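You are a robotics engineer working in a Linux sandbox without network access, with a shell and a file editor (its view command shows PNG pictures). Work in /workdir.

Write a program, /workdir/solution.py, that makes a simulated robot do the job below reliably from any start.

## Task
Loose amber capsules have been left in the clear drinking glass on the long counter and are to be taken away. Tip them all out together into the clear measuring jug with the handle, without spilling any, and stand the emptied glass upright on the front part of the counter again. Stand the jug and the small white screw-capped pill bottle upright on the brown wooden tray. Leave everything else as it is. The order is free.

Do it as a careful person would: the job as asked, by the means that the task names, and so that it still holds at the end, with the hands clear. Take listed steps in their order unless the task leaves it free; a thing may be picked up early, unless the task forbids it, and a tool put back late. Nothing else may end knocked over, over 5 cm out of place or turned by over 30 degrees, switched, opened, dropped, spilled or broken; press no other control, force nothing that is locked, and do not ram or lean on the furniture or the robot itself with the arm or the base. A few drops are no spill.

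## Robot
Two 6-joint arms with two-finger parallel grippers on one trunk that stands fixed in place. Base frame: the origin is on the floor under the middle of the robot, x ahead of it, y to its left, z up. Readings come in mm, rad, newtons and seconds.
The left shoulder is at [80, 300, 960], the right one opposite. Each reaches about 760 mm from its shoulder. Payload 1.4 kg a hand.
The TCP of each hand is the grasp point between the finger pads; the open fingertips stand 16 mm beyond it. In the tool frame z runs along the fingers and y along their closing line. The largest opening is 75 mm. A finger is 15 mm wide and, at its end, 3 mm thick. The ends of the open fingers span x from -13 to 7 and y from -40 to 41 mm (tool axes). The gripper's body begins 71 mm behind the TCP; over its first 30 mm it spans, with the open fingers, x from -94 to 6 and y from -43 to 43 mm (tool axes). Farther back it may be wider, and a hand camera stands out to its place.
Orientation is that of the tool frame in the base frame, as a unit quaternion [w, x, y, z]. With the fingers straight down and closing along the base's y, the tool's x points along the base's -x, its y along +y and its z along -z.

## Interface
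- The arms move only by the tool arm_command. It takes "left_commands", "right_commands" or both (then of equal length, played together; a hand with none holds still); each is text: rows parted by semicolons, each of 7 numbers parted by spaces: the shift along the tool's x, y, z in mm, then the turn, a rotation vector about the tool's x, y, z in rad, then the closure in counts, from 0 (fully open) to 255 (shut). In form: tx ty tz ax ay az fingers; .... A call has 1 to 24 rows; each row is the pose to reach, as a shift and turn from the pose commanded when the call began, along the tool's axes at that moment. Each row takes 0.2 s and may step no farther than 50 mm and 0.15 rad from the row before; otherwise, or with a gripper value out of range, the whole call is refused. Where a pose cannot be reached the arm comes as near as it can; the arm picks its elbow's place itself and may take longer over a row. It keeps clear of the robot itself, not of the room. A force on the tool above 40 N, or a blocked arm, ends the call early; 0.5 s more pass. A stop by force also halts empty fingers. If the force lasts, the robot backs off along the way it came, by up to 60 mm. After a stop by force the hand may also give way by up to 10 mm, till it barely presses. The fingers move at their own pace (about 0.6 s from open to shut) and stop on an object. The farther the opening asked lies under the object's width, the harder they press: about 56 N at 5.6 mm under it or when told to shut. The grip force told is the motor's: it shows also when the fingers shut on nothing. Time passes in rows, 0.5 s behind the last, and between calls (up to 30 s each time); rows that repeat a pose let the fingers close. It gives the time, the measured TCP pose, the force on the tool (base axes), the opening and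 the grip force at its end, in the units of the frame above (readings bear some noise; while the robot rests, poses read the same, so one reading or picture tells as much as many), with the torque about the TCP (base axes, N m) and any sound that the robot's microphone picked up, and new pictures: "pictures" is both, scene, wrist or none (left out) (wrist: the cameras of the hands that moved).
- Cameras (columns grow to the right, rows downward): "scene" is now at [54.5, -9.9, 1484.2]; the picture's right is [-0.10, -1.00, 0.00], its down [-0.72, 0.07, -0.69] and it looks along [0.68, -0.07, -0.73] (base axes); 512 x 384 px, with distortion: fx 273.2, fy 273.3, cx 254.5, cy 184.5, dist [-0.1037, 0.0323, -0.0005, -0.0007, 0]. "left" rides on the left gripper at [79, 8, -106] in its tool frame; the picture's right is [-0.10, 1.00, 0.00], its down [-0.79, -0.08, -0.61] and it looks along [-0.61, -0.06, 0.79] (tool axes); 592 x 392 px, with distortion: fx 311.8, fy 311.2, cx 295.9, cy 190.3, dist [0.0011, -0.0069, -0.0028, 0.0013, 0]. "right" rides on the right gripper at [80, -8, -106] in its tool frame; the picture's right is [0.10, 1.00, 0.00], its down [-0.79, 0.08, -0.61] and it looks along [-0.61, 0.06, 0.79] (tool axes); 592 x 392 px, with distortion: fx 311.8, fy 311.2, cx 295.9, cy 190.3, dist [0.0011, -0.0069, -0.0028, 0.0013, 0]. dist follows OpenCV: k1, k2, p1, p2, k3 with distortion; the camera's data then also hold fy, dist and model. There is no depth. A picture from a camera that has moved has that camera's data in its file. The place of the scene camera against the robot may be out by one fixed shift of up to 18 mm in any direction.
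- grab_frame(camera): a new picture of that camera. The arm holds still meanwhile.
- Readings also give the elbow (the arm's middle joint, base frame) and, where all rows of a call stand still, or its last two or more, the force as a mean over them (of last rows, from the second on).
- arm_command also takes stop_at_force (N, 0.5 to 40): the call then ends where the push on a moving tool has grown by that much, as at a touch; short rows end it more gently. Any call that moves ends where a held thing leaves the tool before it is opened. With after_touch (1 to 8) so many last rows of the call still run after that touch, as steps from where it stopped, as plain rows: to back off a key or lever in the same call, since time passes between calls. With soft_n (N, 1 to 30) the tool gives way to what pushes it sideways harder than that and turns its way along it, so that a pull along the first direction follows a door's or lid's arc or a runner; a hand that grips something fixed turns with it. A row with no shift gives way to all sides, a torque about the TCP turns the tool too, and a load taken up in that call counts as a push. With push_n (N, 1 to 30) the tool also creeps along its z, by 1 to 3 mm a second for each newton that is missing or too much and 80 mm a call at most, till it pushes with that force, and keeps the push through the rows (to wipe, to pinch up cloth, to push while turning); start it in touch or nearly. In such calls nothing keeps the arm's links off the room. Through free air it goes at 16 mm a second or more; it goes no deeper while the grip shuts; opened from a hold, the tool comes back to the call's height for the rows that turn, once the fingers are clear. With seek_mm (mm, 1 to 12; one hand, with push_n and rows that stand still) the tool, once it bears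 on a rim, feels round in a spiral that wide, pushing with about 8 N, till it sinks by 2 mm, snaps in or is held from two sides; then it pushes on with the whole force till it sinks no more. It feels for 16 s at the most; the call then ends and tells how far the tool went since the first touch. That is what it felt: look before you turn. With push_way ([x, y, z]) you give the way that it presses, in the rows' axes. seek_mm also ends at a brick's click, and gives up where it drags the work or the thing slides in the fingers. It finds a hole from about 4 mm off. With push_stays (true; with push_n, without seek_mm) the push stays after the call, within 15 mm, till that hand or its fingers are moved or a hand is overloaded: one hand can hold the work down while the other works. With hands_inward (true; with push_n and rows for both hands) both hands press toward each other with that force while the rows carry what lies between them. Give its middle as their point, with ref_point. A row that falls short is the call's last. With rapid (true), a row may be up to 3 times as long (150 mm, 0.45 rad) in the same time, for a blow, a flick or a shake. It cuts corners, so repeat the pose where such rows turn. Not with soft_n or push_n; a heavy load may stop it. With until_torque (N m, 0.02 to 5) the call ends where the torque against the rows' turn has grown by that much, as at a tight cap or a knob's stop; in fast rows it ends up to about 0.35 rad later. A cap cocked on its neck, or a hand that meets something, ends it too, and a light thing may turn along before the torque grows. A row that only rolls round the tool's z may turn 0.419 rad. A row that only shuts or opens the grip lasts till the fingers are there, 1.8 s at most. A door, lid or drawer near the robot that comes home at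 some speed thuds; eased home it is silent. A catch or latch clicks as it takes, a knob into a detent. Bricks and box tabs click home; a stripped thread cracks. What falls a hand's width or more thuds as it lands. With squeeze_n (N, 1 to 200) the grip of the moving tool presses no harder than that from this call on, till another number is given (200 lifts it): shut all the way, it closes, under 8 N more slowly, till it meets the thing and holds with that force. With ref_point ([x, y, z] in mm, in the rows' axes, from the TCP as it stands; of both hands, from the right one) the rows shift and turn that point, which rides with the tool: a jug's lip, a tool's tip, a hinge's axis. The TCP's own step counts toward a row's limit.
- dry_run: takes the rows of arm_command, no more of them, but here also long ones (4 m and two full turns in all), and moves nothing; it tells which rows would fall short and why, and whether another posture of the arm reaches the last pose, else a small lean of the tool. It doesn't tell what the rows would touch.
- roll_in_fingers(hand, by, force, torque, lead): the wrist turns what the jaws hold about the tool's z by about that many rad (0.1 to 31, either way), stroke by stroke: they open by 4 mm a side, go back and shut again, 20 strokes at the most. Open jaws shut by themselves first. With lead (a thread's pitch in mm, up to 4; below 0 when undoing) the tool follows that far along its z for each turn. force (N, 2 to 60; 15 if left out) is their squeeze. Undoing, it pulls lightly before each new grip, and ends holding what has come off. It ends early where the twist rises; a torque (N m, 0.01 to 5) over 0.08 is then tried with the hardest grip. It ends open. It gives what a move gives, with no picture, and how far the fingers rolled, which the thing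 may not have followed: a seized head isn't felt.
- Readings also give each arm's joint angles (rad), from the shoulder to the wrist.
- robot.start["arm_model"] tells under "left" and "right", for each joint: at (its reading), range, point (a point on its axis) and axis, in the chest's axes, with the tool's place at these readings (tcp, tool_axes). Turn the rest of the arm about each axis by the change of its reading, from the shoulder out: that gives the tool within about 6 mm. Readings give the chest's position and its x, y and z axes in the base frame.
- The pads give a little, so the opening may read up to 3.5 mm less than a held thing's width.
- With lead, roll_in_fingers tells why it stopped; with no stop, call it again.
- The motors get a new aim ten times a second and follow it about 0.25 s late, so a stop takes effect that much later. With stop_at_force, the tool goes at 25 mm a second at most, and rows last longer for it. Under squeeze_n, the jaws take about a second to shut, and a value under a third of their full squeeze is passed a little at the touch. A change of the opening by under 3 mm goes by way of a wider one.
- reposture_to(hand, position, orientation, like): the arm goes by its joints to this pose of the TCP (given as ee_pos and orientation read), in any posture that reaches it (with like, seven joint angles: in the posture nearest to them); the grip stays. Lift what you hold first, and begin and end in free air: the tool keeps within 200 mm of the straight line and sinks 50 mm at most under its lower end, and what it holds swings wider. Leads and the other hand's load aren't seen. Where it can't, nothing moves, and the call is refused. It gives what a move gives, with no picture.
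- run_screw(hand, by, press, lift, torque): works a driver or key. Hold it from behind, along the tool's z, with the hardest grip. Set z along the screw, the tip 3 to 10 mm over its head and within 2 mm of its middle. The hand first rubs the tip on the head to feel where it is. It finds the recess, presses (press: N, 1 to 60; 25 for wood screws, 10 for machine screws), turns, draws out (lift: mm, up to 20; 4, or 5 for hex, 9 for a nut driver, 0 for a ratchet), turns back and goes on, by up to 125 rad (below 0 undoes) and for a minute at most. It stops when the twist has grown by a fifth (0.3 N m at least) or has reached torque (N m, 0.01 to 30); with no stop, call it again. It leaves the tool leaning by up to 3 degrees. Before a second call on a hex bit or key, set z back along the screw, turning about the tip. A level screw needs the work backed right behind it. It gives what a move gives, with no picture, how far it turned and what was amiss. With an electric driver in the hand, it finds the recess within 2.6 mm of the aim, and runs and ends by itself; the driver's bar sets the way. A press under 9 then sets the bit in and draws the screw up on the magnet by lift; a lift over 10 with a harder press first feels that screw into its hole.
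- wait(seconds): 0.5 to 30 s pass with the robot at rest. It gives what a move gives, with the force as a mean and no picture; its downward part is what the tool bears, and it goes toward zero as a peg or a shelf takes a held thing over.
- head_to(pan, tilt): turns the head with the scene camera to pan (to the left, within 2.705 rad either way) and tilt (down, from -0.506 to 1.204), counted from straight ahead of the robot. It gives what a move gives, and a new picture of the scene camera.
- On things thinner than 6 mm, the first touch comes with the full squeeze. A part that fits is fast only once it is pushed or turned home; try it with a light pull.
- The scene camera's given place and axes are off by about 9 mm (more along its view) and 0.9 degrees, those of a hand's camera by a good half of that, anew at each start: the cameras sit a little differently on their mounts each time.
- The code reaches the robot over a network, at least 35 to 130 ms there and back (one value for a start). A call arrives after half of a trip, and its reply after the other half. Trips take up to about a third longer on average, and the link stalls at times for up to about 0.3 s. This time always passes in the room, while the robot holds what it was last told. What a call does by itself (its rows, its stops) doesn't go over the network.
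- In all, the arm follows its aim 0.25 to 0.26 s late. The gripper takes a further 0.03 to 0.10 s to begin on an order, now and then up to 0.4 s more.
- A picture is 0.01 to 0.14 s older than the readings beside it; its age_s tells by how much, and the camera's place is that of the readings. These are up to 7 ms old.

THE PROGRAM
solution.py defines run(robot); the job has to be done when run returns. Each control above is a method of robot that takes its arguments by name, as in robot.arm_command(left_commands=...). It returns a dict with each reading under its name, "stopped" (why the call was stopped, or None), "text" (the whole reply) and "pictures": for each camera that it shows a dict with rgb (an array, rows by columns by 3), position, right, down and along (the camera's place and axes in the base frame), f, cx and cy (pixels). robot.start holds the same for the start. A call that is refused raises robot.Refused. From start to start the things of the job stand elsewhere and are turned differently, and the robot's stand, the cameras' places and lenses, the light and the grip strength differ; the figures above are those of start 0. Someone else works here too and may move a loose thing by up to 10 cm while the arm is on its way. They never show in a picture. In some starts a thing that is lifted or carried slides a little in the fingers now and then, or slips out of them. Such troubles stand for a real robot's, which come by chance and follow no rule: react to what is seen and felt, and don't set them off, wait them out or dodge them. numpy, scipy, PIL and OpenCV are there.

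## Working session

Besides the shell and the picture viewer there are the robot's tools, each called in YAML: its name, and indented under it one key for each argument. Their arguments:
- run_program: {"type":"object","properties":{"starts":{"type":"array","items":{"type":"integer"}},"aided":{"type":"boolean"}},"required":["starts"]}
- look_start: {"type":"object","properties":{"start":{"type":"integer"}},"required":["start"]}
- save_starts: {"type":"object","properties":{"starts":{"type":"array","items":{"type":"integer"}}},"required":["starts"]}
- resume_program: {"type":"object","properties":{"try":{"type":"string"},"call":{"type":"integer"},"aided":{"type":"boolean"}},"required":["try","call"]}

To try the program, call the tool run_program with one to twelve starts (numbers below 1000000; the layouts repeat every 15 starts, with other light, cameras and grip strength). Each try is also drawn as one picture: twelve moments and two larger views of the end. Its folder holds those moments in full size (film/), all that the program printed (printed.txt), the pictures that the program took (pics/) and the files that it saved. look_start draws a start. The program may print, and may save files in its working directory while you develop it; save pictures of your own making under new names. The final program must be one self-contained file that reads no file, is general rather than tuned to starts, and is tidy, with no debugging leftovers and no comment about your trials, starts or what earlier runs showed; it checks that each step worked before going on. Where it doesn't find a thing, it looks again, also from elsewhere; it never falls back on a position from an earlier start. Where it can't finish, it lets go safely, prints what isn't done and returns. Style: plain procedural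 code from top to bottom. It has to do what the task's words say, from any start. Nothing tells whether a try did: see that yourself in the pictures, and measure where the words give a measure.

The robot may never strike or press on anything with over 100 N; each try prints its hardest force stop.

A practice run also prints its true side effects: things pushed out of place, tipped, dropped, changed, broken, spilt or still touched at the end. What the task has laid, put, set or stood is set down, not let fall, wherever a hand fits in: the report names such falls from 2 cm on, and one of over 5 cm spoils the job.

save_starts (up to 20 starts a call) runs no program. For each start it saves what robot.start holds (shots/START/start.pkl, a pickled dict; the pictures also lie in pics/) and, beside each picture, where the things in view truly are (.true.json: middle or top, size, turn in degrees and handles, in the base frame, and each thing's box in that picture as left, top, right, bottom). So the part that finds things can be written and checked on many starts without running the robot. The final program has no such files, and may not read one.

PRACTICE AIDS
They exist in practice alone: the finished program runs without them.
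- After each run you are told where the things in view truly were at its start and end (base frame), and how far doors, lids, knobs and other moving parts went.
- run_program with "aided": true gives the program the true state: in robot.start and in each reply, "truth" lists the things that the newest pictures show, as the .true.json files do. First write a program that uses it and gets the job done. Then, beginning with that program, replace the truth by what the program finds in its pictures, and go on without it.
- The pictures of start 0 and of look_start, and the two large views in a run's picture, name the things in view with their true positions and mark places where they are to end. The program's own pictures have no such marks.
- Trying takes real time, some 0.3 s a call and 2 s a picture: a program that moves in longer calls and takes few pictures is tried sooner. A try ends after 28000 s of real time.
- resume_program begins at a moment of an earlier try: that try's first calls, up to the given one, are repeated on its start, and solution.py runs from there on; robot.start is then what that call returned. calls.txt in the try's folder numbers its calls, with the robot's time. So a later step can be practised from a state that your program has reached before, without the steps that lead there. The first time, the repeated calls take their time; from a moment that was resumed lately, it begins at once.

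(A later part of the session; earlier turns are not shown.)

```bash
cd /workdir; wc -l dev/p*.py dev/wrap.py; ls runs; cat dev/p1.py
```

```text
  348 dev/p1.py
  182 dev/p2.py
  207 dev/p3.py
  578 dev/p4.py
   35 dev/wrap.py
 1350 total
002_start0
003_start0
004_start0
004_start6
004_start9
005_start0
005_start12
005_start13
005_start2
006_start1
006_start6
"""Tip the capsules from the glass into the jug, then stand the jug and the pill bottle on the tray.

The arms first look over the counter and calibrate themselves from those pictures. Things are
found by matching their outlines to the edges in the hand cameras' pictures, and are looked at
again before and after every grasp. Lengths are in mm, angles in rad unless they are times DEG.
"""
from types import SimpleNamespace

import cv2
import numpy as np
from scipy.spatial.distance import cdist
from scipy.spatial.transform import Rotation

DEG = np.pi / 180
UP = np.array([0.0, 0.0, 1.0])
SIDE = {"left": 1, "right": -1}
OTHER = {"left": "right", "right": "left"}


class Trouble(Exception):
    """A step did not work."""


# ---------------------------------------------------------------- the arms
# Joint angles are counted from: upper arm upright, forearm and fingers straight ahead.

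UPPER_ARM, FOREARM, WRIST = 264.0, (245.0, 60.0), 74.0
WRIST_TO_TCP = np.array([44.0, 0.0, 166.3])
JOINT_LOW = np.array([-2.5, -1.535, -1.535, -1.535, -1.535, -2.059])
JOINT_HIGH = np.array([2.5, 2.059, 1.483, 1.535, 1.535, 2.059])
PLAY = np.array([0.09, 0.02, 0, 0, 0.05, 0.04]) * DEG
MIRROR = {"left": np.ones(6), "right": np.array([-1, 1, 1, 1, -1, -1])}


def turn(axis, angle):
    """Rotation matrices about x, y or z (axis 0, 1 or 2)."""
    m = np.zeros(np.shape(angle) + (3, 3))
    i, j = (axis + 1) % 3, (axis + 2) % 3
    m[..., axis, axis] = 1
    m[..., i, i] = m[..., j, j] = np.cos(angle)
    m[..., j, i] = np.sin(angle)
    m[..., i, j] = -np.sin(angle)
    return m


def spin(vector):
    return Rotation.from_rotvec(vector).as_matrix()


def length(v):
    return np.linalg.norm(v, axis=-1)


def unit(v):
    return v / (length(v)[..., None] + 1e-12)


def apply(R, v):
    return (R @ np.asarray(v, float)[..., None])[..., 0]


def facing(heading, pitch, roll=0.0):
    """Tool axes for fingers that point along heading and pitch downwards, the camera underneath."""
    return turn(2, heading) @ turn(1, pitch + np.pi / 2) @ turn(2, roll)


def forward(hand, q):
    """TCP, tool axes, and a point on and the axis of each joint."""
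    r1 = turn(2, q[..., 0])
    r2 = r1 @ turn(1, q[..., 1])
    r3 = r2 @ turn(1, q[..., 2])
    r4 = r3 @ turn(1, q[..., 3])
    R = r4 @ facing(q[..., 4], 0.0, q[..., 5])
    base = np.broadcast_to([60.0, 300.0 * SIDE[hand], 960.0], r1.shape[:-1])
    shoulder = base + 20 * r1[..., 0]
    elbow = shoulder + UPPER_ARM * r2[..., 2]
    fore = elbow + FOREARM[0] * r3[..., 0] + FOREARM[1] * r3[..., 2]
    wrist = fore + WRIST * r4[..., 0]
    points = np.stack([base, shoulder, elbow, fore, wrist, wrist], -2)
    axes = np.stack([r1[..., 2], r1[..., 1], r1[..., 1], r1[..., 1], r4[..., 2], R[..., 2]], -2)
    return wrist + R @ WRIST_TO_TCP, R, points, axes


def inverse(hand, p, R):
    """Joint angles for a tool pose, NaN where it is out of reach."""
    w = p - R @ WRIST_TO_TCP - [60.0, 300.0 * SIDE[hand], 960.0]
    q1 = np.arctan2(w[..., 1], w[..., 0])
    local = turn(2, -q1) @ R
    slope = np.arctan2(-local[..., 2, 2], local[..., 0, 2])
    q5 = np.arcsin(np.clip(local[..., 1, 2], -1, 1))
    q6 = np.arctan2(local[..., 1, 0], local[..., 1, 1])
    ahead = length(w[..., :2]) - 20 - WRIST * np.cos(slope)
    above = w[..., 2] + WRIST * np.sin(slope)
    a, b, c = UPPER_ARM, np.hypot(*FOREARM), np.hypot(ahead, above)
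    with np.errstate(invalid="ignore"):
        q2 = np.arctan2(ahead, above) - np.arccos((a * a + c * c - b * b) / (2 * a * c))
        q3 = np.arccos((c * c - a * a - b * b) / (2 * a * b)) - np.arctan2(*FOREARM)
    return np.stack([q1, q2, q3, slope - q2 - q3, q5, q6], -1)


def slack(q):
    """How far the joints are from their limits and the elbow from being straight."""
    room = np.minimum(np.minimum(q - JOINT_LOW, JOINT_HIGH - q).min(-1), q[..., 2] + 1.05)
    return np.nan_to_num(room, nan=-1.0)


def read_joints(reply, hand):
    q = np.array(reply[hand + "_joint angles"])[[0, 1, 3, 4, 5, 6]]
    return (q - [0, 0, np.pi / 2, 0, np.pi / 2, 0]) * [-1, 1, 1, 1, 1, -1] * MIRROR[hand]


def bend(hand, q):
    """How much the joints give, behind their motors, under the arm's own weight."""
    p, R, points, axes = forward(hand, q)
    centres = np.vstack([(points[:-1] + points[1:]) / 2, p + R @ [-44, 0, -100]])
    weights = np.outer([0, 1.5, 1.0, 0.5, 0.4, 0.6], -9.81 * UP)
    torques = [np.cross(centres[j:] - points[j], weights[j:]).sum(0) @ axes[j] / 1000 for j in range(6)]
    return np.array(torques) * [0, 0.05, 0.05, 0.5, 0.6, 0] * DEG


def true_joints(state, hand, reply=None):
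    reply = reply or state.reply
    q = read_joints(reply, hand)
    return q + state.errors[hand][:6] + bend(hand, q) - PLAY * reply.get(hand + "_way", 0)


def tool_pose(state, hand, reply=None):
    return forward(hand, true_joints(state, hand, reply))[:2]


# Balls (x, y, z, radius) in the tool's axes; a finger's y counts from its inner face.
FINGER_BALLS = np.array([[-2, 2, 9, 7], [-5, 2, -3, 10], [-10, 3, -18, 13], [-9, 7, -38, 14], [-32, 6, -36, 13],
                         [-9, 12, -58, 16], [-35, 12, -58, 16], [-60, 12, -60, 15], [-83, 12, -66, 15]], float)
BODY_BALLS = np.array([[x, y, -85, 20] for x in (-12, -44, -76) for y in (-40, -14, 14, 40)]
                      + [[-44, 0, z, 33] for z in (-115, -145, -175)]
                      + [[x, 0, -119, 11] for x in (0, 20, 40, 60)], float)


def arm_balls(hand, q, opening):
    """Centres and radii of balls that cover the arm: fingers, gripper, camera, then the links."""
    p, R, points, axes = forward(hand, q)
    finger = FINGER_BALLS + [0, opening / 2, 0, 0]
    balls = np.vstack([finger, finger * [1, -1, 1, 1], BODY_BALLS, [87, 8 * SIDE[hand], -114, 17]])
    steps = np.linspace(0, 1, 5)[:, None]
    links = [points[..., j, None, :] * (1 - steps) + points[..., j + 1, None, :] * steps for j in (1, 2)]
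    motor = points[..., 4, None, :] + 62 * axes[..., 4, None, :]
    centres = np.concatenate([p[..., None, :] + balls[:, :3] @ np.swapaxes(R, -1, -2), motor] + links, -2)
    return centres, np.r_[balls[:, 3], [45.0] * 11]


# ---------------------------------------------------------------- cameras and self-calibration

FINGERTIP = np.array([4.0, 1.5, 15.0])
FINGER_CORNERS = [np.array([[6, 0, 16], [6, 4, 16], [-10, 0, 16], [-31, 0, -17], [6, 9, -17], [6, 0, -17]], float),
                  np.array([[-31, 0, -17], [6, 9, -17], [6, 0, -17], [-57, 0, -42], [6, 25, -52], [6, 25, -70],
                            [6, 0, -70], [-57, 0, -70]], float)]
PALM_CORNERS = np.array([[x, y, z] for x in (6, -94) for y in (-45, 45) for z in (-63, -85)], float)


def camera_axes(picture):
    return Rotation.from_matrix(np.column_stack([picture[k] for k in ("right", "down", "along")])).as_matrix()


def nominal_mount(start, hand):
    """The hand camera's given place and axes in the tool's axes."""
    p, R = forward(hand, read_joints(start, hand))[:2]
    picture = start["pictures"][hand]
    return (picture["position"] - p) @ R, R.T @ camera_axes(picture)


def mount(state, hand):
    place, axes = state.mounts[hand]
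    return place + state.errors[hand][6:9], spin(state.errors[hand][9:]) @ axes


def camera_pose(state, hand, reply):
    p, R = tool_pose(state, hand, reply)
    place, axes = mount(state, hand)
    return p + R @ place, R @ axes


def lens_matrix(picture):
    return np.array([[picture["f"], 0, picture["cx"]], [0, picture["fy"], picture["cy"]], [0, 0, 1]])


def new_view(hand, picture, reply):
    """A picture, freed of its distortion, with the readings that go with it."""
    K = lens_matrix(picture)
    rgb = cv2.undistort(np.ascontiguousarray(picture["rgb"]), K, np.array(picture["dist"], float))
    return SimpleNamespace(hand=hand, rgb=rgb, reply=reply, focal=np.diag(K)[:2], middle=K[:2, 2])


def pixels(view, local):
    """Pixels of points that are given in the camera's axes."""
    return local[..., :2] / np.maximum(local[..., 2:], 1.0) * view.focal + view.middle


def project(view, points):
    return pixels(view, (points - view.place) @ view.axes)


def cross_matrix(v):
    return np.cross(np.eye(3), v[..., None, :])


def pixel_slopes(view, local):
    """How the pixels of points change with the points, in the camera's axes."""
    depth = np.maximum(local[:, 2], 50.0)[:, None]
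    slopes = np.concatenate([np.eye(2) / depth[..., None], (-local[:, :2] / depth ** 2)[..., None]], 2)
    return slopes * view.focal[:, None]


def fingertip_points(opening):
    return (FINGERTIP + [0, opening / 2, 0]) * np.array([[1, 1, 1], [1, -1, 1]])


def fingertip_pixels(state, views):
    """Where one camera sees the tips of its open fingers, which are dark in all of its pictures."""
    grey = np.max([v.rgb.mean(2) for v in views], 0).astype(np.float32)
    place, axes = state.mounts[views[0].hand]
    tips = []
    for u, v in pixels(views[0], (fingertip_points(75) - place) @ axes).astype(int):
        window = cv2.resize(grey[v - 45:v + 45, u - 45:u + 45], None, fx=4, fy=4)
        dark = window < np.percentile(window, [3, 70]).mean()
        labels, boxes = cv2.connectedComponentsWithStats(dark.astype(np.uint8))[1:3]
        rows, columns = np.nonzero(labels == 1 + boxes[1:, cv2.CC_STAT_AREA].argmax())
        tip = np.array([columns[rows < rows.min() + 12].mean(), rows.min()])
        tips.append((tip + 0.5) / 4 - 0.5 + [u - 45, v - 45])
    return np.array(tips)


def feature_tracks(views, posed):
    """Rows of (view, track, column, row) for spots that several pictures show.

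    Once the views are posed, only spots that agree with their poses are paired."""
    parent = {}

    def root(node):
        while parent.setdefault(node, node) != node:
            node = parent[node]
        return node

    for i, a in enumerate(views):
        for j, b in enumerate(views[:i]):
            rays_a = np.c_[(a.spots - a.middle) / a.focal, np.ones(len(a.spots))] @ a.axes.T
            rays_b = np.c_[(b.spots - b.middle) / b.focal, np.ones(len(b.spots))] @ b.axes.T
            miss = np.abs(unit(np.cross(b.place - a.place, rays_a)) @ unit(rays_b).T)
            unlike = np.sqrt(np.maximum(2 - 2 * a.looks @ b.looks.T, 0)) + (miss > (0.012 if posed else 0.14))
            best, two = unlike.argmin(1), np.partition(unlike, 1, axis=1)
            mutual = unlike.argmin(0)[best] == np.arange(len(best))
            pairs = np.flatnonzero(mutual & (two[:, 0] < 0.8 * two[:, 1]) & (two[:, 0] < 0.45))
            if not posed and len(pairs) >= 12:
                agree = cv2.findEssentialMat(a.spots[pairs], b.spots[best[pairs]],
                                             np.vstack([np.c_[np.diag(a.focal), a.middle], UP]),
                                             cv2.USAC_MAGSAC, 0.999, 1.0)[1]
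                pairs = pairs[:0] if agree is None else pairs[agree.ravel() > 0]
            if len(pairs) >= (5 if posed else 12):
                for k in pairs:
                    parent[root((i, k))] = root((j, best[k]))
    groups = {}
    for node in list(parent):
        groups.setdefault(root(node), []).append(node)
    tracks = [g for g in groups.values() if len({i for i, k in g}) == len(g)]
    return np.array([(i, n, *views[i].spots[k]) for n, g in enumerate(tracks) for i, k in g]).reshape(-1, 4)


def adjust(state, views, tracks, tips, widest):
    """Bundle adjustment of each arm's six joint offsets and its camera's shift and turn on its mount.

    Every view also gets a small error of its own. Returns the number of sightings that agree."""
    seen_in, track, seen_at = tracks[:, 0].astype(int), tracks[:, 1].astype(int), tracks[:, 2:]
    n_views, n_tracks = len(views), track.max() + 1
    arm_spread = np.r_[np.array([1.5, 0.4, 0.4, 2.5, 1.5, 2.0]) * DEG, [5.0] * 3, [0.4 * DEG] * 3]
    spread = np.r_[arm_spread, arm_spread, np.tile([0.5] * 3 + [0.12 * DEG] * 3, n_views)]
    x = np.r_[state.errors["left"], state.errors["right"], np.zeros(6 * n_views)]
    first = {"left": 0, "right": 12}
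    state.errors = {hand: x[k:k + 12] for hand, k in first.items()}
    spots = None
    for step in range(22):
        chain = np.eye(6 * n_views, len(x), 24)
        for i, view in enumerate(views):
            own, k = x[24 + 6 * i:30 + 6 * i], first[view.hand]
            place, axes = camera_pose(state, view.hand, view.reply)
            view.place, view.axes = place + own[:3], spin(own[3:]) @ axes
            R, points, joint_axes = forward(view.hand, true_joints(state, view.hand, view.reply))[1:]
            chain[6 * i:6 * i + 6, k:k + 12] = np.block([[np.cross(joint_axes, place - points).T, R, 0 * R],
                                                         [joint_axes.T, 0 * R, R]])
        places = np.array([v.place for v in views])[seen_in]
        axes = np.array([v.axes for v in views])[seen_in]
        if spots is None:
            rays = unit(apply(axes, np.c_[(seen_at - views[0].middle) / views[0].focal, np.ones(len(track))]))
            across = np.eye(3) * 1.001 - rays[:, :, None] * rays[:, None, :]
            lhs, rhs = np.zeros((n_tracks, 3, 3)), np.zeros((n_tracks, 3))
            np.add.at(lhs, track, across)
            np.add.at(rhs, track, apply(across, places + 600 * rays))
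            spots = apply(np.linalg.inv(lhs), rhs)
        local = apply(np.swapaxes(axes, 1, 2), spots[track] - places)
        miss = seen_at - pixels(views[0], local)
        weight = (local[:, 2] > 80) / (max(0.6, widest * 0.75 ** step) ** 2 + length(miss) ** 2)
        by_spot = pixel_slopes(views[0], local) @ np.swapaxes(axes, 1, 2)
        slopes = np.concatenate([-by_spot, by_spot @ cross_matrix(spots[track] - places), by_spot, miss[..., None]], 2)
        products = np.swapaxes(slopes, 1, 2) @ slopes * weight[:, None, None]
        of_view, of_spot = np.zeros((n_views, 10, 10)), np.zeros((n_tracks, 10, 10))
        np.add.at(of_view, seen_in, products)
        np.add.at(of_spot, track, products)
        coupling = np.zeros((n_tracks, n_views, 6, 3))
        coupling[track, seen_in] = products[:, :6, 6:9]
        coupling = coupling.reshape(n_tracks, -1, 3)
        loose = np.linalg.inv(of_spot[:, 6:9, 6:9] + 1e-6 * np.eye(3))
        lhs = -np.tensordot(coupling @ loose, coupling, ([0, 2], [0, 2]))
        rhs = of_view[:, :6, 9].ravel() - apply(coupling @ loose, of_spot[:, 6:9, 9]).sum(0)
        for i in range(n_views):
            lhs[6 * i:6 * i + 6, 6 * i:6 * i + 6] += of_view[i, :6, :6]
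        lhs, rhs = chain.T @ lhs @ chain + np.diag(spread ** -2), chain.T @ rhs - x / spread ** 2
        for hand, k in first.items():
            place, axes = mount(state, hand)
            reach = fingertip_points(state.widest[hand]) - place
            by_tip = pixel_slopes(views[0], reach @ axes) @ axes.T
            slopes = np.concatenate([-by_tip, by_tip @ cross_matrix(reach)], 2).reshape(4, 6)
            lhs[k + 6:k + 12, k + 6:k + 12] += slopes.T @ slopes / 0.4 ** 2
            rhs[k + 6:k + 12] += slopes.T @ (tips[hand] - pixels(views[0], reach @ axes)).ravel() / 0.4 ** 2
        change = np.linalg.solve(lhs, rhs)
        x += change
        spots += apply(loose, of_spot[:, 6:9, 9] - (chain @ change) @ coupling)
    return np.bincount(seen_in, length(miss) < 1, n_views)


def calibrate(state, views):
    """Find the errors of both arms and cameras from pictures of the same room."""
    sift = cv2.SIFT_create(contrastThreshold=0.012, enable_precise_upscale=True)
    tips = {}
    for hand in SIDE:
        own = [v for v in views if v.hand == hand]
        tips[hand] = fingertip_pixels(state, own)
        gripper = (np.max([v.rgb.mean(2) for v in own], 0) < 110).astype(np.uint8)
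        for view in own:
            points, looks = sift.detectAndCompute(cv2.cvtColor(view.rgb, cv2.COLOR_RGB2GRAY),
                                                  1 - cv2.dilate(gripper, np.ones((11, 11))))
            view.spots = np.array([p.pt for p in points])
            view.looks = np.sqrt(looks / looks.sum(1, keepdims=True))
            view.place, view.axes = camera_pose(state, hand, view.reply)
    for posed, widest in ((False, 15.0), (True, 4.0), (True, 2.0)):
        tracks = feature_tracks(views, posed)
        if len(tracks) < 100:
            return False
        agreeing = adjust(state, views, tracks, tips, widest)
    state.agreeing = agreeing
    return all(np.median([n for n, v in zip(agreeing, views) if v.hand == hand]) >= 25 for hand in SIDE)
```

```bash
cd /workdir; cat dev/p2.py
```

```text
# ---------------------------------------------------------------- seeing things
# A thing's pose is the middle of its foot (x, y, z), its lean about x and y, and its turn about its axis.

def ring(height, radius, count, opaque=False):
    """Rows of point, direction and outward normal; a line with no normal shows from all sides."""
    out = turn(2, np.arange(count) * 2 * np.pi / count)
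    return np.c_[radius * out[..., 0] + height * UP, out[..., 1], opaque * out[..., 0]]


def line(a, b, count, normal=(0, 0, 0)):
    a, b = np.array(a, float), np.array(b, float)
    return np.array([[*(a + (b - a) * (k + 0.5) / count), *unit(b - a), *normal] for k in range(count)])


def rectangle(half_length, half_width, height, facing_out=0):
    corners = np.array([[half_length, half_width, height]] * 4) * [[1, 1, 1], [-1, 1, 1], [-1, -1, 1], [1, -1, 1]]
    return np.vstack([line(a, b, int(length(b - a) / 28), facing_out * np.cross(unit(b - a), UP))
                      for a, b in zip(corners, np.roll(corners, -1, 0))])


def flank(heights, radii, count):
    """Rows of height, radius and slope along the side of a round thing."""
    z = np.interp(np.arange(count) + 0.5, [0, count], [heights[0], heights[-1]])
    return np.c_[z, np.interp(z, heights, radii), np.interp(z + 0.5, heights, radii) - np.interp(z - 0.5, heights, radii)]


def tint(points, amber=0.0, dark=0.0, white=0.0):
    return np.c_[points[:, :3], np.tile([amber, dark, white], (len(points), 1))]


def new_shape(lines, side=np.zeros((0, 3)), tints=np.zeros((0, 6)), step=5.0, turns=(0.0,)):
    return SimpleNamespace(lines=np.vstack(lines), flank=side, tints=tints, step=step, turns=np.array(turns))


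K1, K2, K3 = 3, 1.0, 4
GLASS_SIDE = [0, 15, 30, 45, 60, 85, 100], [29, 30.3, 33, 34.3, 35.3, 36.5, 37]
BOTTLE_SIDE = [0, 62, 72, 80, 100], [26, 26, 21.5, 21.5, 21.5]
JUG_SIDE = [0, 145], [49, 58.3]
HANDLE_OUT = 94.0
TRAY_HALF, TRAY_WALL, TRAY_FLOOR, TRAY_HEIGHT = np.array([178.2, 67.0]), 8.0, 6.0, 32.0

GLASS = new_shape([ring(100, 36.5, 20), ring(0.5, 28.5, 10)], flank(*GLASS_SIDE, 16))
FULL_GLASS = new_shape([GLASS.lines], GLASS.flank, tint(np.vstack([ring(19, 7, 3), ring(19, 17, 7)]), amber=0.3))
BOTTLE = new_shape([ring(99.5, 20.7, 16), ring(1, 25.5, 12, True)],
                   np.vstack([flank([3, 62], [26, 26], 10), flank([81, 98], [21.3, 21.3], 4)]),
                   tint(np.vstack([ring(z, 10, 3) for z in (20, 45, 70, 95)]), white=0.15))
JUG = new_shape([ring(145, 57.7, 20), ring(0, 39.5, 16), ring(1, 49.3, 12)], flank(*JUG_SIDE, 16), step=6.0)
HANDLE = new_shape([line([-36, y, 140], [-5, y, 140], 3) for y in (-9, 9)]
                   + [line([-141, y, 145], [-163, y / 6, 145], 3) for y in (-30, 30)], flank([50, 128], [8.5, 8.5], 10))
TRAY = new_shape([rectangle(*TRAY_HALF, TRAY_HEIGHT), rectangle(*TRAY_HALF, 0, 1)],
                 tints=np.vstack([tint(rectangle(*TRAY_HALF - 14, 20), dark=1), tint(rectangle(*TRAY_HALF + 22, 20), dark=-0.5)]),
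                 step=22.0, turns=np.arange(0, 180, 10) * DEG)
COUNTER_EDGE = new_shape([line([x, -400, z], [x, 500, z], 24) for x, z in ((0, 0), (-2, -34))],
                         step=4.0, turns=np.arange(-8, 8.1, 0.5) * DEG)


def prepare(state, view):
    """Pose a view, and mark its edges, its colours and what the robot itself hides in it."""
    view.place, view.axes = camera_pose(state, view.hand, view.reply)
    clear = np.ones(view.rgb.shape[:2], np.float32)
    p, R = tool_pose(state, view.hand, view.reply)
    gap = [0, view.reply[view.hand + "_opening"] / 2, 0]
    for corners in [(c + gap) * [1, side, 1] for c in FINGER_CORNERS for side in (1, -1)] + [PALM_CORNERS]:
        cv2.fillConvexPoly(clear, cv2.convexHull(project(view, p + corners @ R.T).round().astype(np.int32)), 0)
    other = OTHER[view.hand]
    centres, radii = arm_balls(other, true_joints(state, other, view.reply), view.reply[other + "_opening"])
    for local, radius in zip((centres - view.place) @ view.axes, radii):
        if local[2] > radius + 20:
            size = radius * view.focal[0] * length(local) / local[2] ** 2
            cv2.circle(clear, pixels(view, local).round().astype(int), int(size), 0, -1)
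    clear[:2] = clear[-2:] = clear[:, :2] = clear[:, -2:] = 0
    clear = cv2.erode(clear, np.ones((7, 7)))

    logs = np.log(cv2.GaussianBlur(view.rgb.astype(np.float32), (0, 0), 0.8) + 20)
    light, warmth = logs.mean(2), logs[..., 0] - logs[..., 2]
    tones = np.dstack([light, 1.5 * warmth])
    gx, gy = cv2.Scharr(tones, -1, 1, 0) / 32, cv2.Scharr(tones, -1, 0, 1) / 32
    xx, yy, xy = (gx * gx).sum(2), (gy * gy).sum(2), (gx * gy).sum(2)
    power = xx + yy + 1e-12
    grain = np.percentile(power[clear > 0], 25)
    crest = clear * power / cv2.dilate(power, np.ones((K1, K1))) / (power + K2 * cv2.GaussianBlur(power, (0, 0), 3) + K3 * grain)
    view.edges = {0: np.dstack([(xx - yy) * crest, 2 * xy * crest, clear])}

    bright = (light > np.percentile(light[clear > 0], 50)) & (clear > 0)
    light, warmth = light - np.median(light[bright]), warmth - np.median(warmth[bright])
    redness = logs[..., 0] - logs[..., 1] - np.median((logs[..., 0] - logs[..., 1])[bright])
    amber = (warmth > 0.22) & (light > -1.0) & (redness < 0.55 * warmth)
    view.colours = np.dstack([amber, light < -0.55, (warmth < -0.06) & (light > -0.7), clear > 0]) * clear[..., None]
    return view


def sample(image, at):
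    return cv2.remap(image, np.clip(at, -9, 9999).astype(np.float32), None, cv2.INTER_LINEAR)


def edges_blurred(view, spread):
    """The view's edges, widened so that they still count about that many pixels off."""
    level = int(np.clip(np.log2(max(spread, 0.1)) + 1.5, 0, 5))
    if level not in view.edges:
        sigma = 2.0 ** (level - 1)
        view.edges[level] = cv2.GaussianBlur(view.edges[0], (0, 0), sigma) * np.float32([1 + sigma / 2] * 2 + [1])
    return view.edges[level]


def pose_axes(poses):
    return turn(0, poses[..., 3]) @ turn(1, poses[..., 4]) @ turn(2, poses[..., 5])


def outline(shape, view, feet, axes):
    """Points and directions of a thing's outline in the camera's axes, and which of them face it."""
    feet, axes = (feet - view.place) @ view.axes, view.axes.T @ axes
    feet, to_camera = feet[:, None].astype(np.float32), np.swapaxes(axes, 1, 2).astype(np.float32)
    points, ways, normals = [part.astype(np.float32) @ to_camera for part in np.split(shape.lines, 3, 1)]
    points += feet
    shown = (points * normals).sum(-1) <= 0
    z, radius, slope = shape.flank.astype(np.float32).T[..., None]
    axis = to_camera[:, 2:]
    above = -(feet * axis).sum(-1, keepdims=True)
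    towards = -feet - above * axis
    cosine = (radius + slope * (above - z)) / length(towards)[..., None]
    across = np.sqrt(np.maximum(1 - cosine ** 2, 0)) * np.cross(axis, unit(towards))
    for out in (cosine * unit(towards) + across, cosine * unit(towards) - across):
        points = np.concatenate([points, feet + z * axis + radius * out], 1)
        ways = np.concatenate([ways, axis + slope * out], 1)
        shown = np.concatenate([shown, np.abs(cosine[..., 0]) < 1], 1)
    return points, ways, shown & (points[..., 2] > 30)


def agreement(shape, views, poses, blur=0.0):
    """How well the pictures bear out each pose, from about 0 to 1, and how many pictures' worth is seen."""
    feet, axes = poses[:, :3], pose_axes(poses)
    edges = colour = seen = seen_colour = share = 0
    for view in views:
        points, ways, shown = outline(shape, view, feet, axes)
        du, dv = np.moveaxis(ways[..., :2] * points[..., 2:] - points[..., :2] * ways[..., 2:], -1, 0)
        spread = blur * view.focal[0] / length(np.median(feet, 0) - view.place)
        found = sample(edges_blurred(view, spread), pixels(view, points)) * shown[..., None]
        edges += ((found[..., 0] * (dv * dv - du * du) - found[..., 1] * 2 * du * dv) / (du * du + dv * dv + 1e-6)).mean(1)
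        seen += found[..., 2].mean(1)
        share += found[..., 2].sum(1) / np.maximum(shown.sum(1), 1)
        if len(shape.tints):
            spots = (feet[:, None] + shape.tints[:, :3] @ np.swapaxes(axes, 1, 2) - view.place) @ view.axes
            found = sample(view.colours, pixels(view, spots)) * (spots[..., 2:] > 30)
            colour += (found[..., :3] * shape.tints[:, 3:]).sum(-1).mean(1)
            seen_colour += found[..., 3].mean(1)
    doubt = 0.15 * np.sqrt(len(views))
    return edges / (seen + doubt) + colour / (seen_colour + doubt), share


def refine(shape, views, pose, steps, rounds=7):
    """The best pose near a given one. Each row of steps is a way in which it may be off, and how far."""
    chance = np.random.default_rng(0)
    sizes = length(steps * [1, 1, 1, 60, 60, 100])
    middle, cover = np.zeros(len(steps)), np.eye(len(steps))
    for k in range(rounds):
        tries = chance.multivariate_normal(middle, cover, 60 * len(steps))
        blur = 0.45 * np.sqrt(np.mean(np.diag(cover) * sizes ** 2))
        best = tries[np.argsort(-agreement(shape, views, pose + tries @ steps, blur)[0])[:len(tries) // 8]]
        middle, cover = best.mean(0), 0.8 * np.cov(best.T) + 0.15 * cover
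    score, seen = agreement(shape, views, (pose + middle @ steps)[None])
    return pose + middle @ steps, score[0], seen[0]


def upright_steps(shape, across, up):
    steps = np.diag([across, across, up, 0, 0, across / 200 * (len(shape.turns) > 1)])
    return steps[steps.any(1)]


def search(shape, views, low, high, height):
    """The best upright pose with its foot in a rectangle."""
    x, y, yaw = np.meshgrid(*[np.arange(a, b + 1, shape.step) for a, b in zip(low, high)], shape.turns, indexing="ij")
    poses = np.stack([x, y, 0 * x + height, 0 * x, 0 * x, yaw], -1).reshape(-1, 6)
    scores = np.concatenate([agreement(shape, views, part, 0.5 * shape.step)[0]
                             for part in np.array_split(poses, len(poses) // 2000 + 1)])
    fits = []
    for k in range(3):
        pose = poses[scores.argmax()]
        fits.append(refine(shape, views, pose, upright_steps(shape, 0.6 * shape.step, 1.0)))
        scores[length(poses[:, :2] - pose[:2]) < 3 * shape.step] = -1
    return max(fits, key=lambda fit: fit[1])
```

```bash
cd /workdir; cat dev/p3.py
```

```text
# ---------------------------------------------------------------- keeping clear

CLUTTER = ((250, 65), (400, 450))  # from so far behind the counter's front edge on, things stand so high
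PARK = np.array([25, -30, 0, 80, 0, 0]) * DEG


def corner_gap(a, b):
    """Distance from a body that ends at a = 0 one way and at b = 0 the other."""
    return np.hypot(np.maximum(a, 0), np.maximum(b, 0)) + np.minimum(np.maximum(a, b), 0)


def in_frame(pose, points):
    return (points - pose[:3]) @ pose_axes(pose)


def room_gap(state, points, radii, grasped=None, floor=True):
    """The least distance of balls from the counter and all that stands on it.

    The fingers, whose balls come first, may touch the body of the grasped thing."""
    height = points[..., 2] - state.counter[2]
    gaps = [2 * (height - radii)] * floor
    gaps += [corner_gap(back - in_frame(state.counter, points)[..., 0], height - tall) - radii for back, tall in CLUTTER]
    from_wall = np.abs(in_frame(state.tray.pose, points)[..., :2]) - TRAY_HALF + TRAY_WALL / 2
    gaps.append(corner_gap(np.abs(from_wall.max(-1)) - TRAY_WALL / 2, height - TRAY_HEIGHT) - radii)
    for thing in (state.glass, state.jug, state.bottle):
        if thing.hand is None:
            local = in_frame(thing.pose, points)
            for out, radius, tall in thing.posts:
                gaps.append(corner_gap(length(local[..., :2] - [out, 0]) - radius, local[..., 2] - tall) - radii)
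                if grasped and thing.name == grasped.name and out == 0:
                    gaps[-1][..., :2 * len(FINGER_BALLS)] = np.inf
    return np.min(gaps, (0, -1))


def arm_gap(hand, q, other_q):
    """The least distance between the two arms, for rows of joint angles of each."""
    centres, radii = arm_balls(hand, q, 75)
    others = arm_balls(OTHER[hand], other_q, 75)[0].reshape(-1, 3)
    apart = cdist(centres.reshape(-1, 3), others) - np.tile(radii, len(other_q))
    return (apart.min(1).reshape(len(q), -1) - radii).min(1)


def held_by(state, hand):
    return next((t for t in (state.glass, state.jug, state.bottle) if t.hand == hand), None)


def load_gap(state, hand, q, thing, hold):
    p, R = forward(hand, q)[:2]
    return room_gap(state, p[:, None] + (hold.foot + thing.hull @ hold.axes.T) @ np.swapaxes(R, 1, 2), 0.0)


def clearance(state, hand, q):
    """The least distance of an arm, with what it holds, from the room and from the other arm."""
    gap = room_gap(state, *arm_balls(hand, q, state.reply[hand + "_opening"]))
    thing = held_by(state, hand)
    if thing:
        gap = np.minimum(gap, load_gap(state, hand, q, thing, thing.hold))
    return np.minimum(gap, arm_gap(hand, q, state.goal[OTHER[hand]][None]) - 20)


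def swing(a, b):
    """Joint angles that change evenly from a to b."""
    return np.linspace(a, b, 2 + int(np.abs(b - a).max() / 0.04))


def straight(hand, a, b):
    """Joint angles that take the tool from a to b in a straight line, turning evenly."""
    (p, p_end), (R, R_end) = forward(hand, np.array([a, b]))[:2]
    twist = Rotation.from_matrix(R_end @ R.T).as_rotvec()
    share = np.linspace(0, 1, 2 + int(length(p_end - p) / 12 + length(twist) / 0.06))[:, None]
    return inverse(hand, p + share * (p_end - p), spin(share * twist) @ R)


def shifted(hand, q, shift):
    p, R = forward(hand, q)[:2]
    return inverse(hand, p + shift, R)


def travelled(hand, path):
    """The way along a path, with turns counted by how far they move the gripper's ends."""
    p, R = forward(hand, path)[:2]
    steps = np.maximum(length(np.diff(p, axis=0)), 340 * length(np.diff(R, axis=0).reshape(-1, 9)) / np.sqrt(2))
    return np.r_[0, np.cumsum(np.maximum(steps, 270 * np.abs(np.diff(path, axis=0)).max(1)))]


def route(state, hand, goal):
    """A short path to the goal that keeps clear, and keeps a held thing as it is."""
    start = state.goal[hand]
    detours = []
    for end in (start, goal):
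        inward = -turn(2, end[0])[:, 0]
        ways = [shifted(hand, end, up * UP + back * inward) for up in (0, 50, 110, 180) for back in (0, 70, 150)]
        detours.append([straight(hand, end, q) for q in ways if slack(q) > 0.02] or [end[None]])
    paths = [np.vstack([out, straight(hand, out[-1], back[-1]) if held_by(state, hand) else swing(out[-1], back[-1]),
                        back[::-1]]) for out in detours[0] for back in detours[1]]
    paths = [path for path in paths if slack(path).min() > min(0.02, slack(start) - 0.01)]
    best, best_margin = None, -12
    for path in sorted(paths, key=lambda path: travelled(hand, path)[-1]):
        way, gap = travelled(hand, path), clearance(state, hand, path)
        wanted = np.minimum(28, np.minimum(gap[0] + 0.25 * way, gap[-1] + 0.25 * (way[-1] - way)) - 3)
        margin = (gap - wanted).min()
        if margin > best_margin and gap.min() > min(4, gap[0] - 2, gap[-1] - 2):
            best, best_margin = path, margin
        if best_margin >= 0:
            break
    return best


# ---------------------------------------------------------------- moving

FRICTION = np.array([0.2, 0.55, 0.25, 0.35, 0.35, 0.35]) * DEG


def command(robot, state, aims, **options):
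    """One call with rows of motor angles for one hand or both."""
    texts = {}
    for hand, rows in aims.items():
        p0, R0 = forward(hand, state.aim[hand])[:2]
        p, R = forward(hand, rows)[:2]
        steps = np.c_[(p - p0) @ R0, Rotation.from_matrix(R0.T @ R).as_rotvec()]
        texts[hand + "_commands"] = ";".join(" ".join(f"{v:.4f}" for v in step) + f" {state.closure[hand]}" for step in steps)
        state.aim[hand] = rows[-1]
    state.reply = {**robot.arm_command(**texts, **options), **{hand + "_way": state.way[hand] for hand in SIDE}}
    if state.reply["stopped"] or "out of reach" in state.reply["text"]:
        for hand in aims:
            state.aim[hand], state.goal[hand] = read_joints(state.reply, hand), true_joints(state, hand)
            state.sag[hand], state.way[hand] = np.zeros(6), np.zeros(6)
        raise Trouble(state.reply["stopped"] or "a move fell short")


def motor_aims(state, hand, rows):
    """Aims that bring the joints to these angles in spite of their offsets, their give and their friction."""
    aims = []
    for q in rows:
        state.way[hand] = np.clip(state.way[hand] + (q - state.goal[hand]) / (0.15 * DEG), -1, 1)
        state.goal[hand] = q
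        aims.append(q - state.errors[hand][:6] - bend(hand, q) + state.sag[hand] + FRICTION * state.way[hand])
    return np.array(aims)


def follow(robot, state, paths, speed=200.0):
    """Move one hand or both along their paths, starting and stopping gently."""
    ways = {hand: travelled(hand, path) + 1e-6 * np.arange(len(path)) for hand, path in paths.items()}
    rows = max(way[-1] for way in ways.values()) / (0.2 * speed)
    calls = 1 + int(rows / 19)
    pace = np.ones(3 + int(rows / calls))
    pace[[0, -1]] = 0.4
    for k in range(calls):
        share = (k + np.cumsum(np.r_[pace, 0]) / pace.sum()) / calls
        points = {hand: np.column_stack([np.interp(share * ways[hand][-1], ways[hand], q) for q in path.T])
                  for hand, path in paths.items()}
        command(robot, state, {hand: motor_aims(state, hand, points[hand]) for hand in paths})


def settle(robot, state, hand, within=(2.5, 2.5, 2.5)):
    """Correct the aim until the tool lies this near its goal, along the tool's axes."""
    goal = state.goal[hand]
    p, R, points, axes = forward(hand, goal)
    slopes = np.cross(axes, p - points).T
    for attempt in range(8):
        miss = goal - true_joints(state, hand)
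        if (np.abs(slopes @ miss @ R) < within).all() and np.abs(miss).max() < 1.2 * DEG:
            return
        # The wrist makes up for what is too small a step for the arm's sticky joints.
        stays = np.r_[np.abs(miss[:3]) < 0.3 * DEG, [False] * 3]
        step = np.where(stays, 0, miss)
        step[3:5] += np.linalg.solve(slopes[:, 3:5].T @ slopes[:, 3:5] + 40 ** 2 * np.eye(2),
                                     slopes[:, 3:5].T @ slopes @ (miss - step))
        state.sag[hand] = np.clip(state.sag[hand] + 0.8 * step, -4 * DEG, 4 * DEG)
        state.way[hand] = np.where(np.abs(step) > 0.15 * DEG, np.sign(step), state.way[hand])
        command(robot, state, {hand: motor_aims(state, hand, [goal, goal])})
    if length(slopes @ (goal - true_joints(state, hand))) > 8:
        raise Trouble(f"the {hand} hand doesn't get to its place")


def slide(robot, state, hand, goal, speed=50.0):
    path = straight(hand, state.goal[hand], goal) if slack(goal) > 0 else goal[None]
    if slack(path).min() <= 0:
        raise Trouble(f"the {hand} hand can't reach that far")
    follow(robot, state, {hand: path}, speed)


def park(robot, state, hand):
    goal = PARK * MIRROR[hand]
    if np.abs(goal - state.goal[hand]).max() > 0.01:
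        path = route(state, hand, goal)
        if path is None:
            raise Trouble(f"the {hand} arm has no clear way back")
        follow(robot, state, {hand: path})


def travel(robot, state, hand, goal):
    """Go to the goal by a clear way, parking the other arm if that helps."""
    path = route(state, hand, goal)
    if path is None and not held_by(state, OTHER[hand]):
        park(robot, state, OTHER[hand])
        path = route(state, hand, goal)
    if path is None:
        raise Trouble(f"the {hand} arm has no clear way")
    follow(robot, state, {hand: path}, 110.0 if held_by(state, hand) else 200.0)


def set_fingers(robot, state, hand, opening, **options):
    state.closure[hand] = int(255 * (1 - opening / 75))
    command(robot, state, {hand: np.tile(state.aim[hand], (5, 1))}, **options)
```

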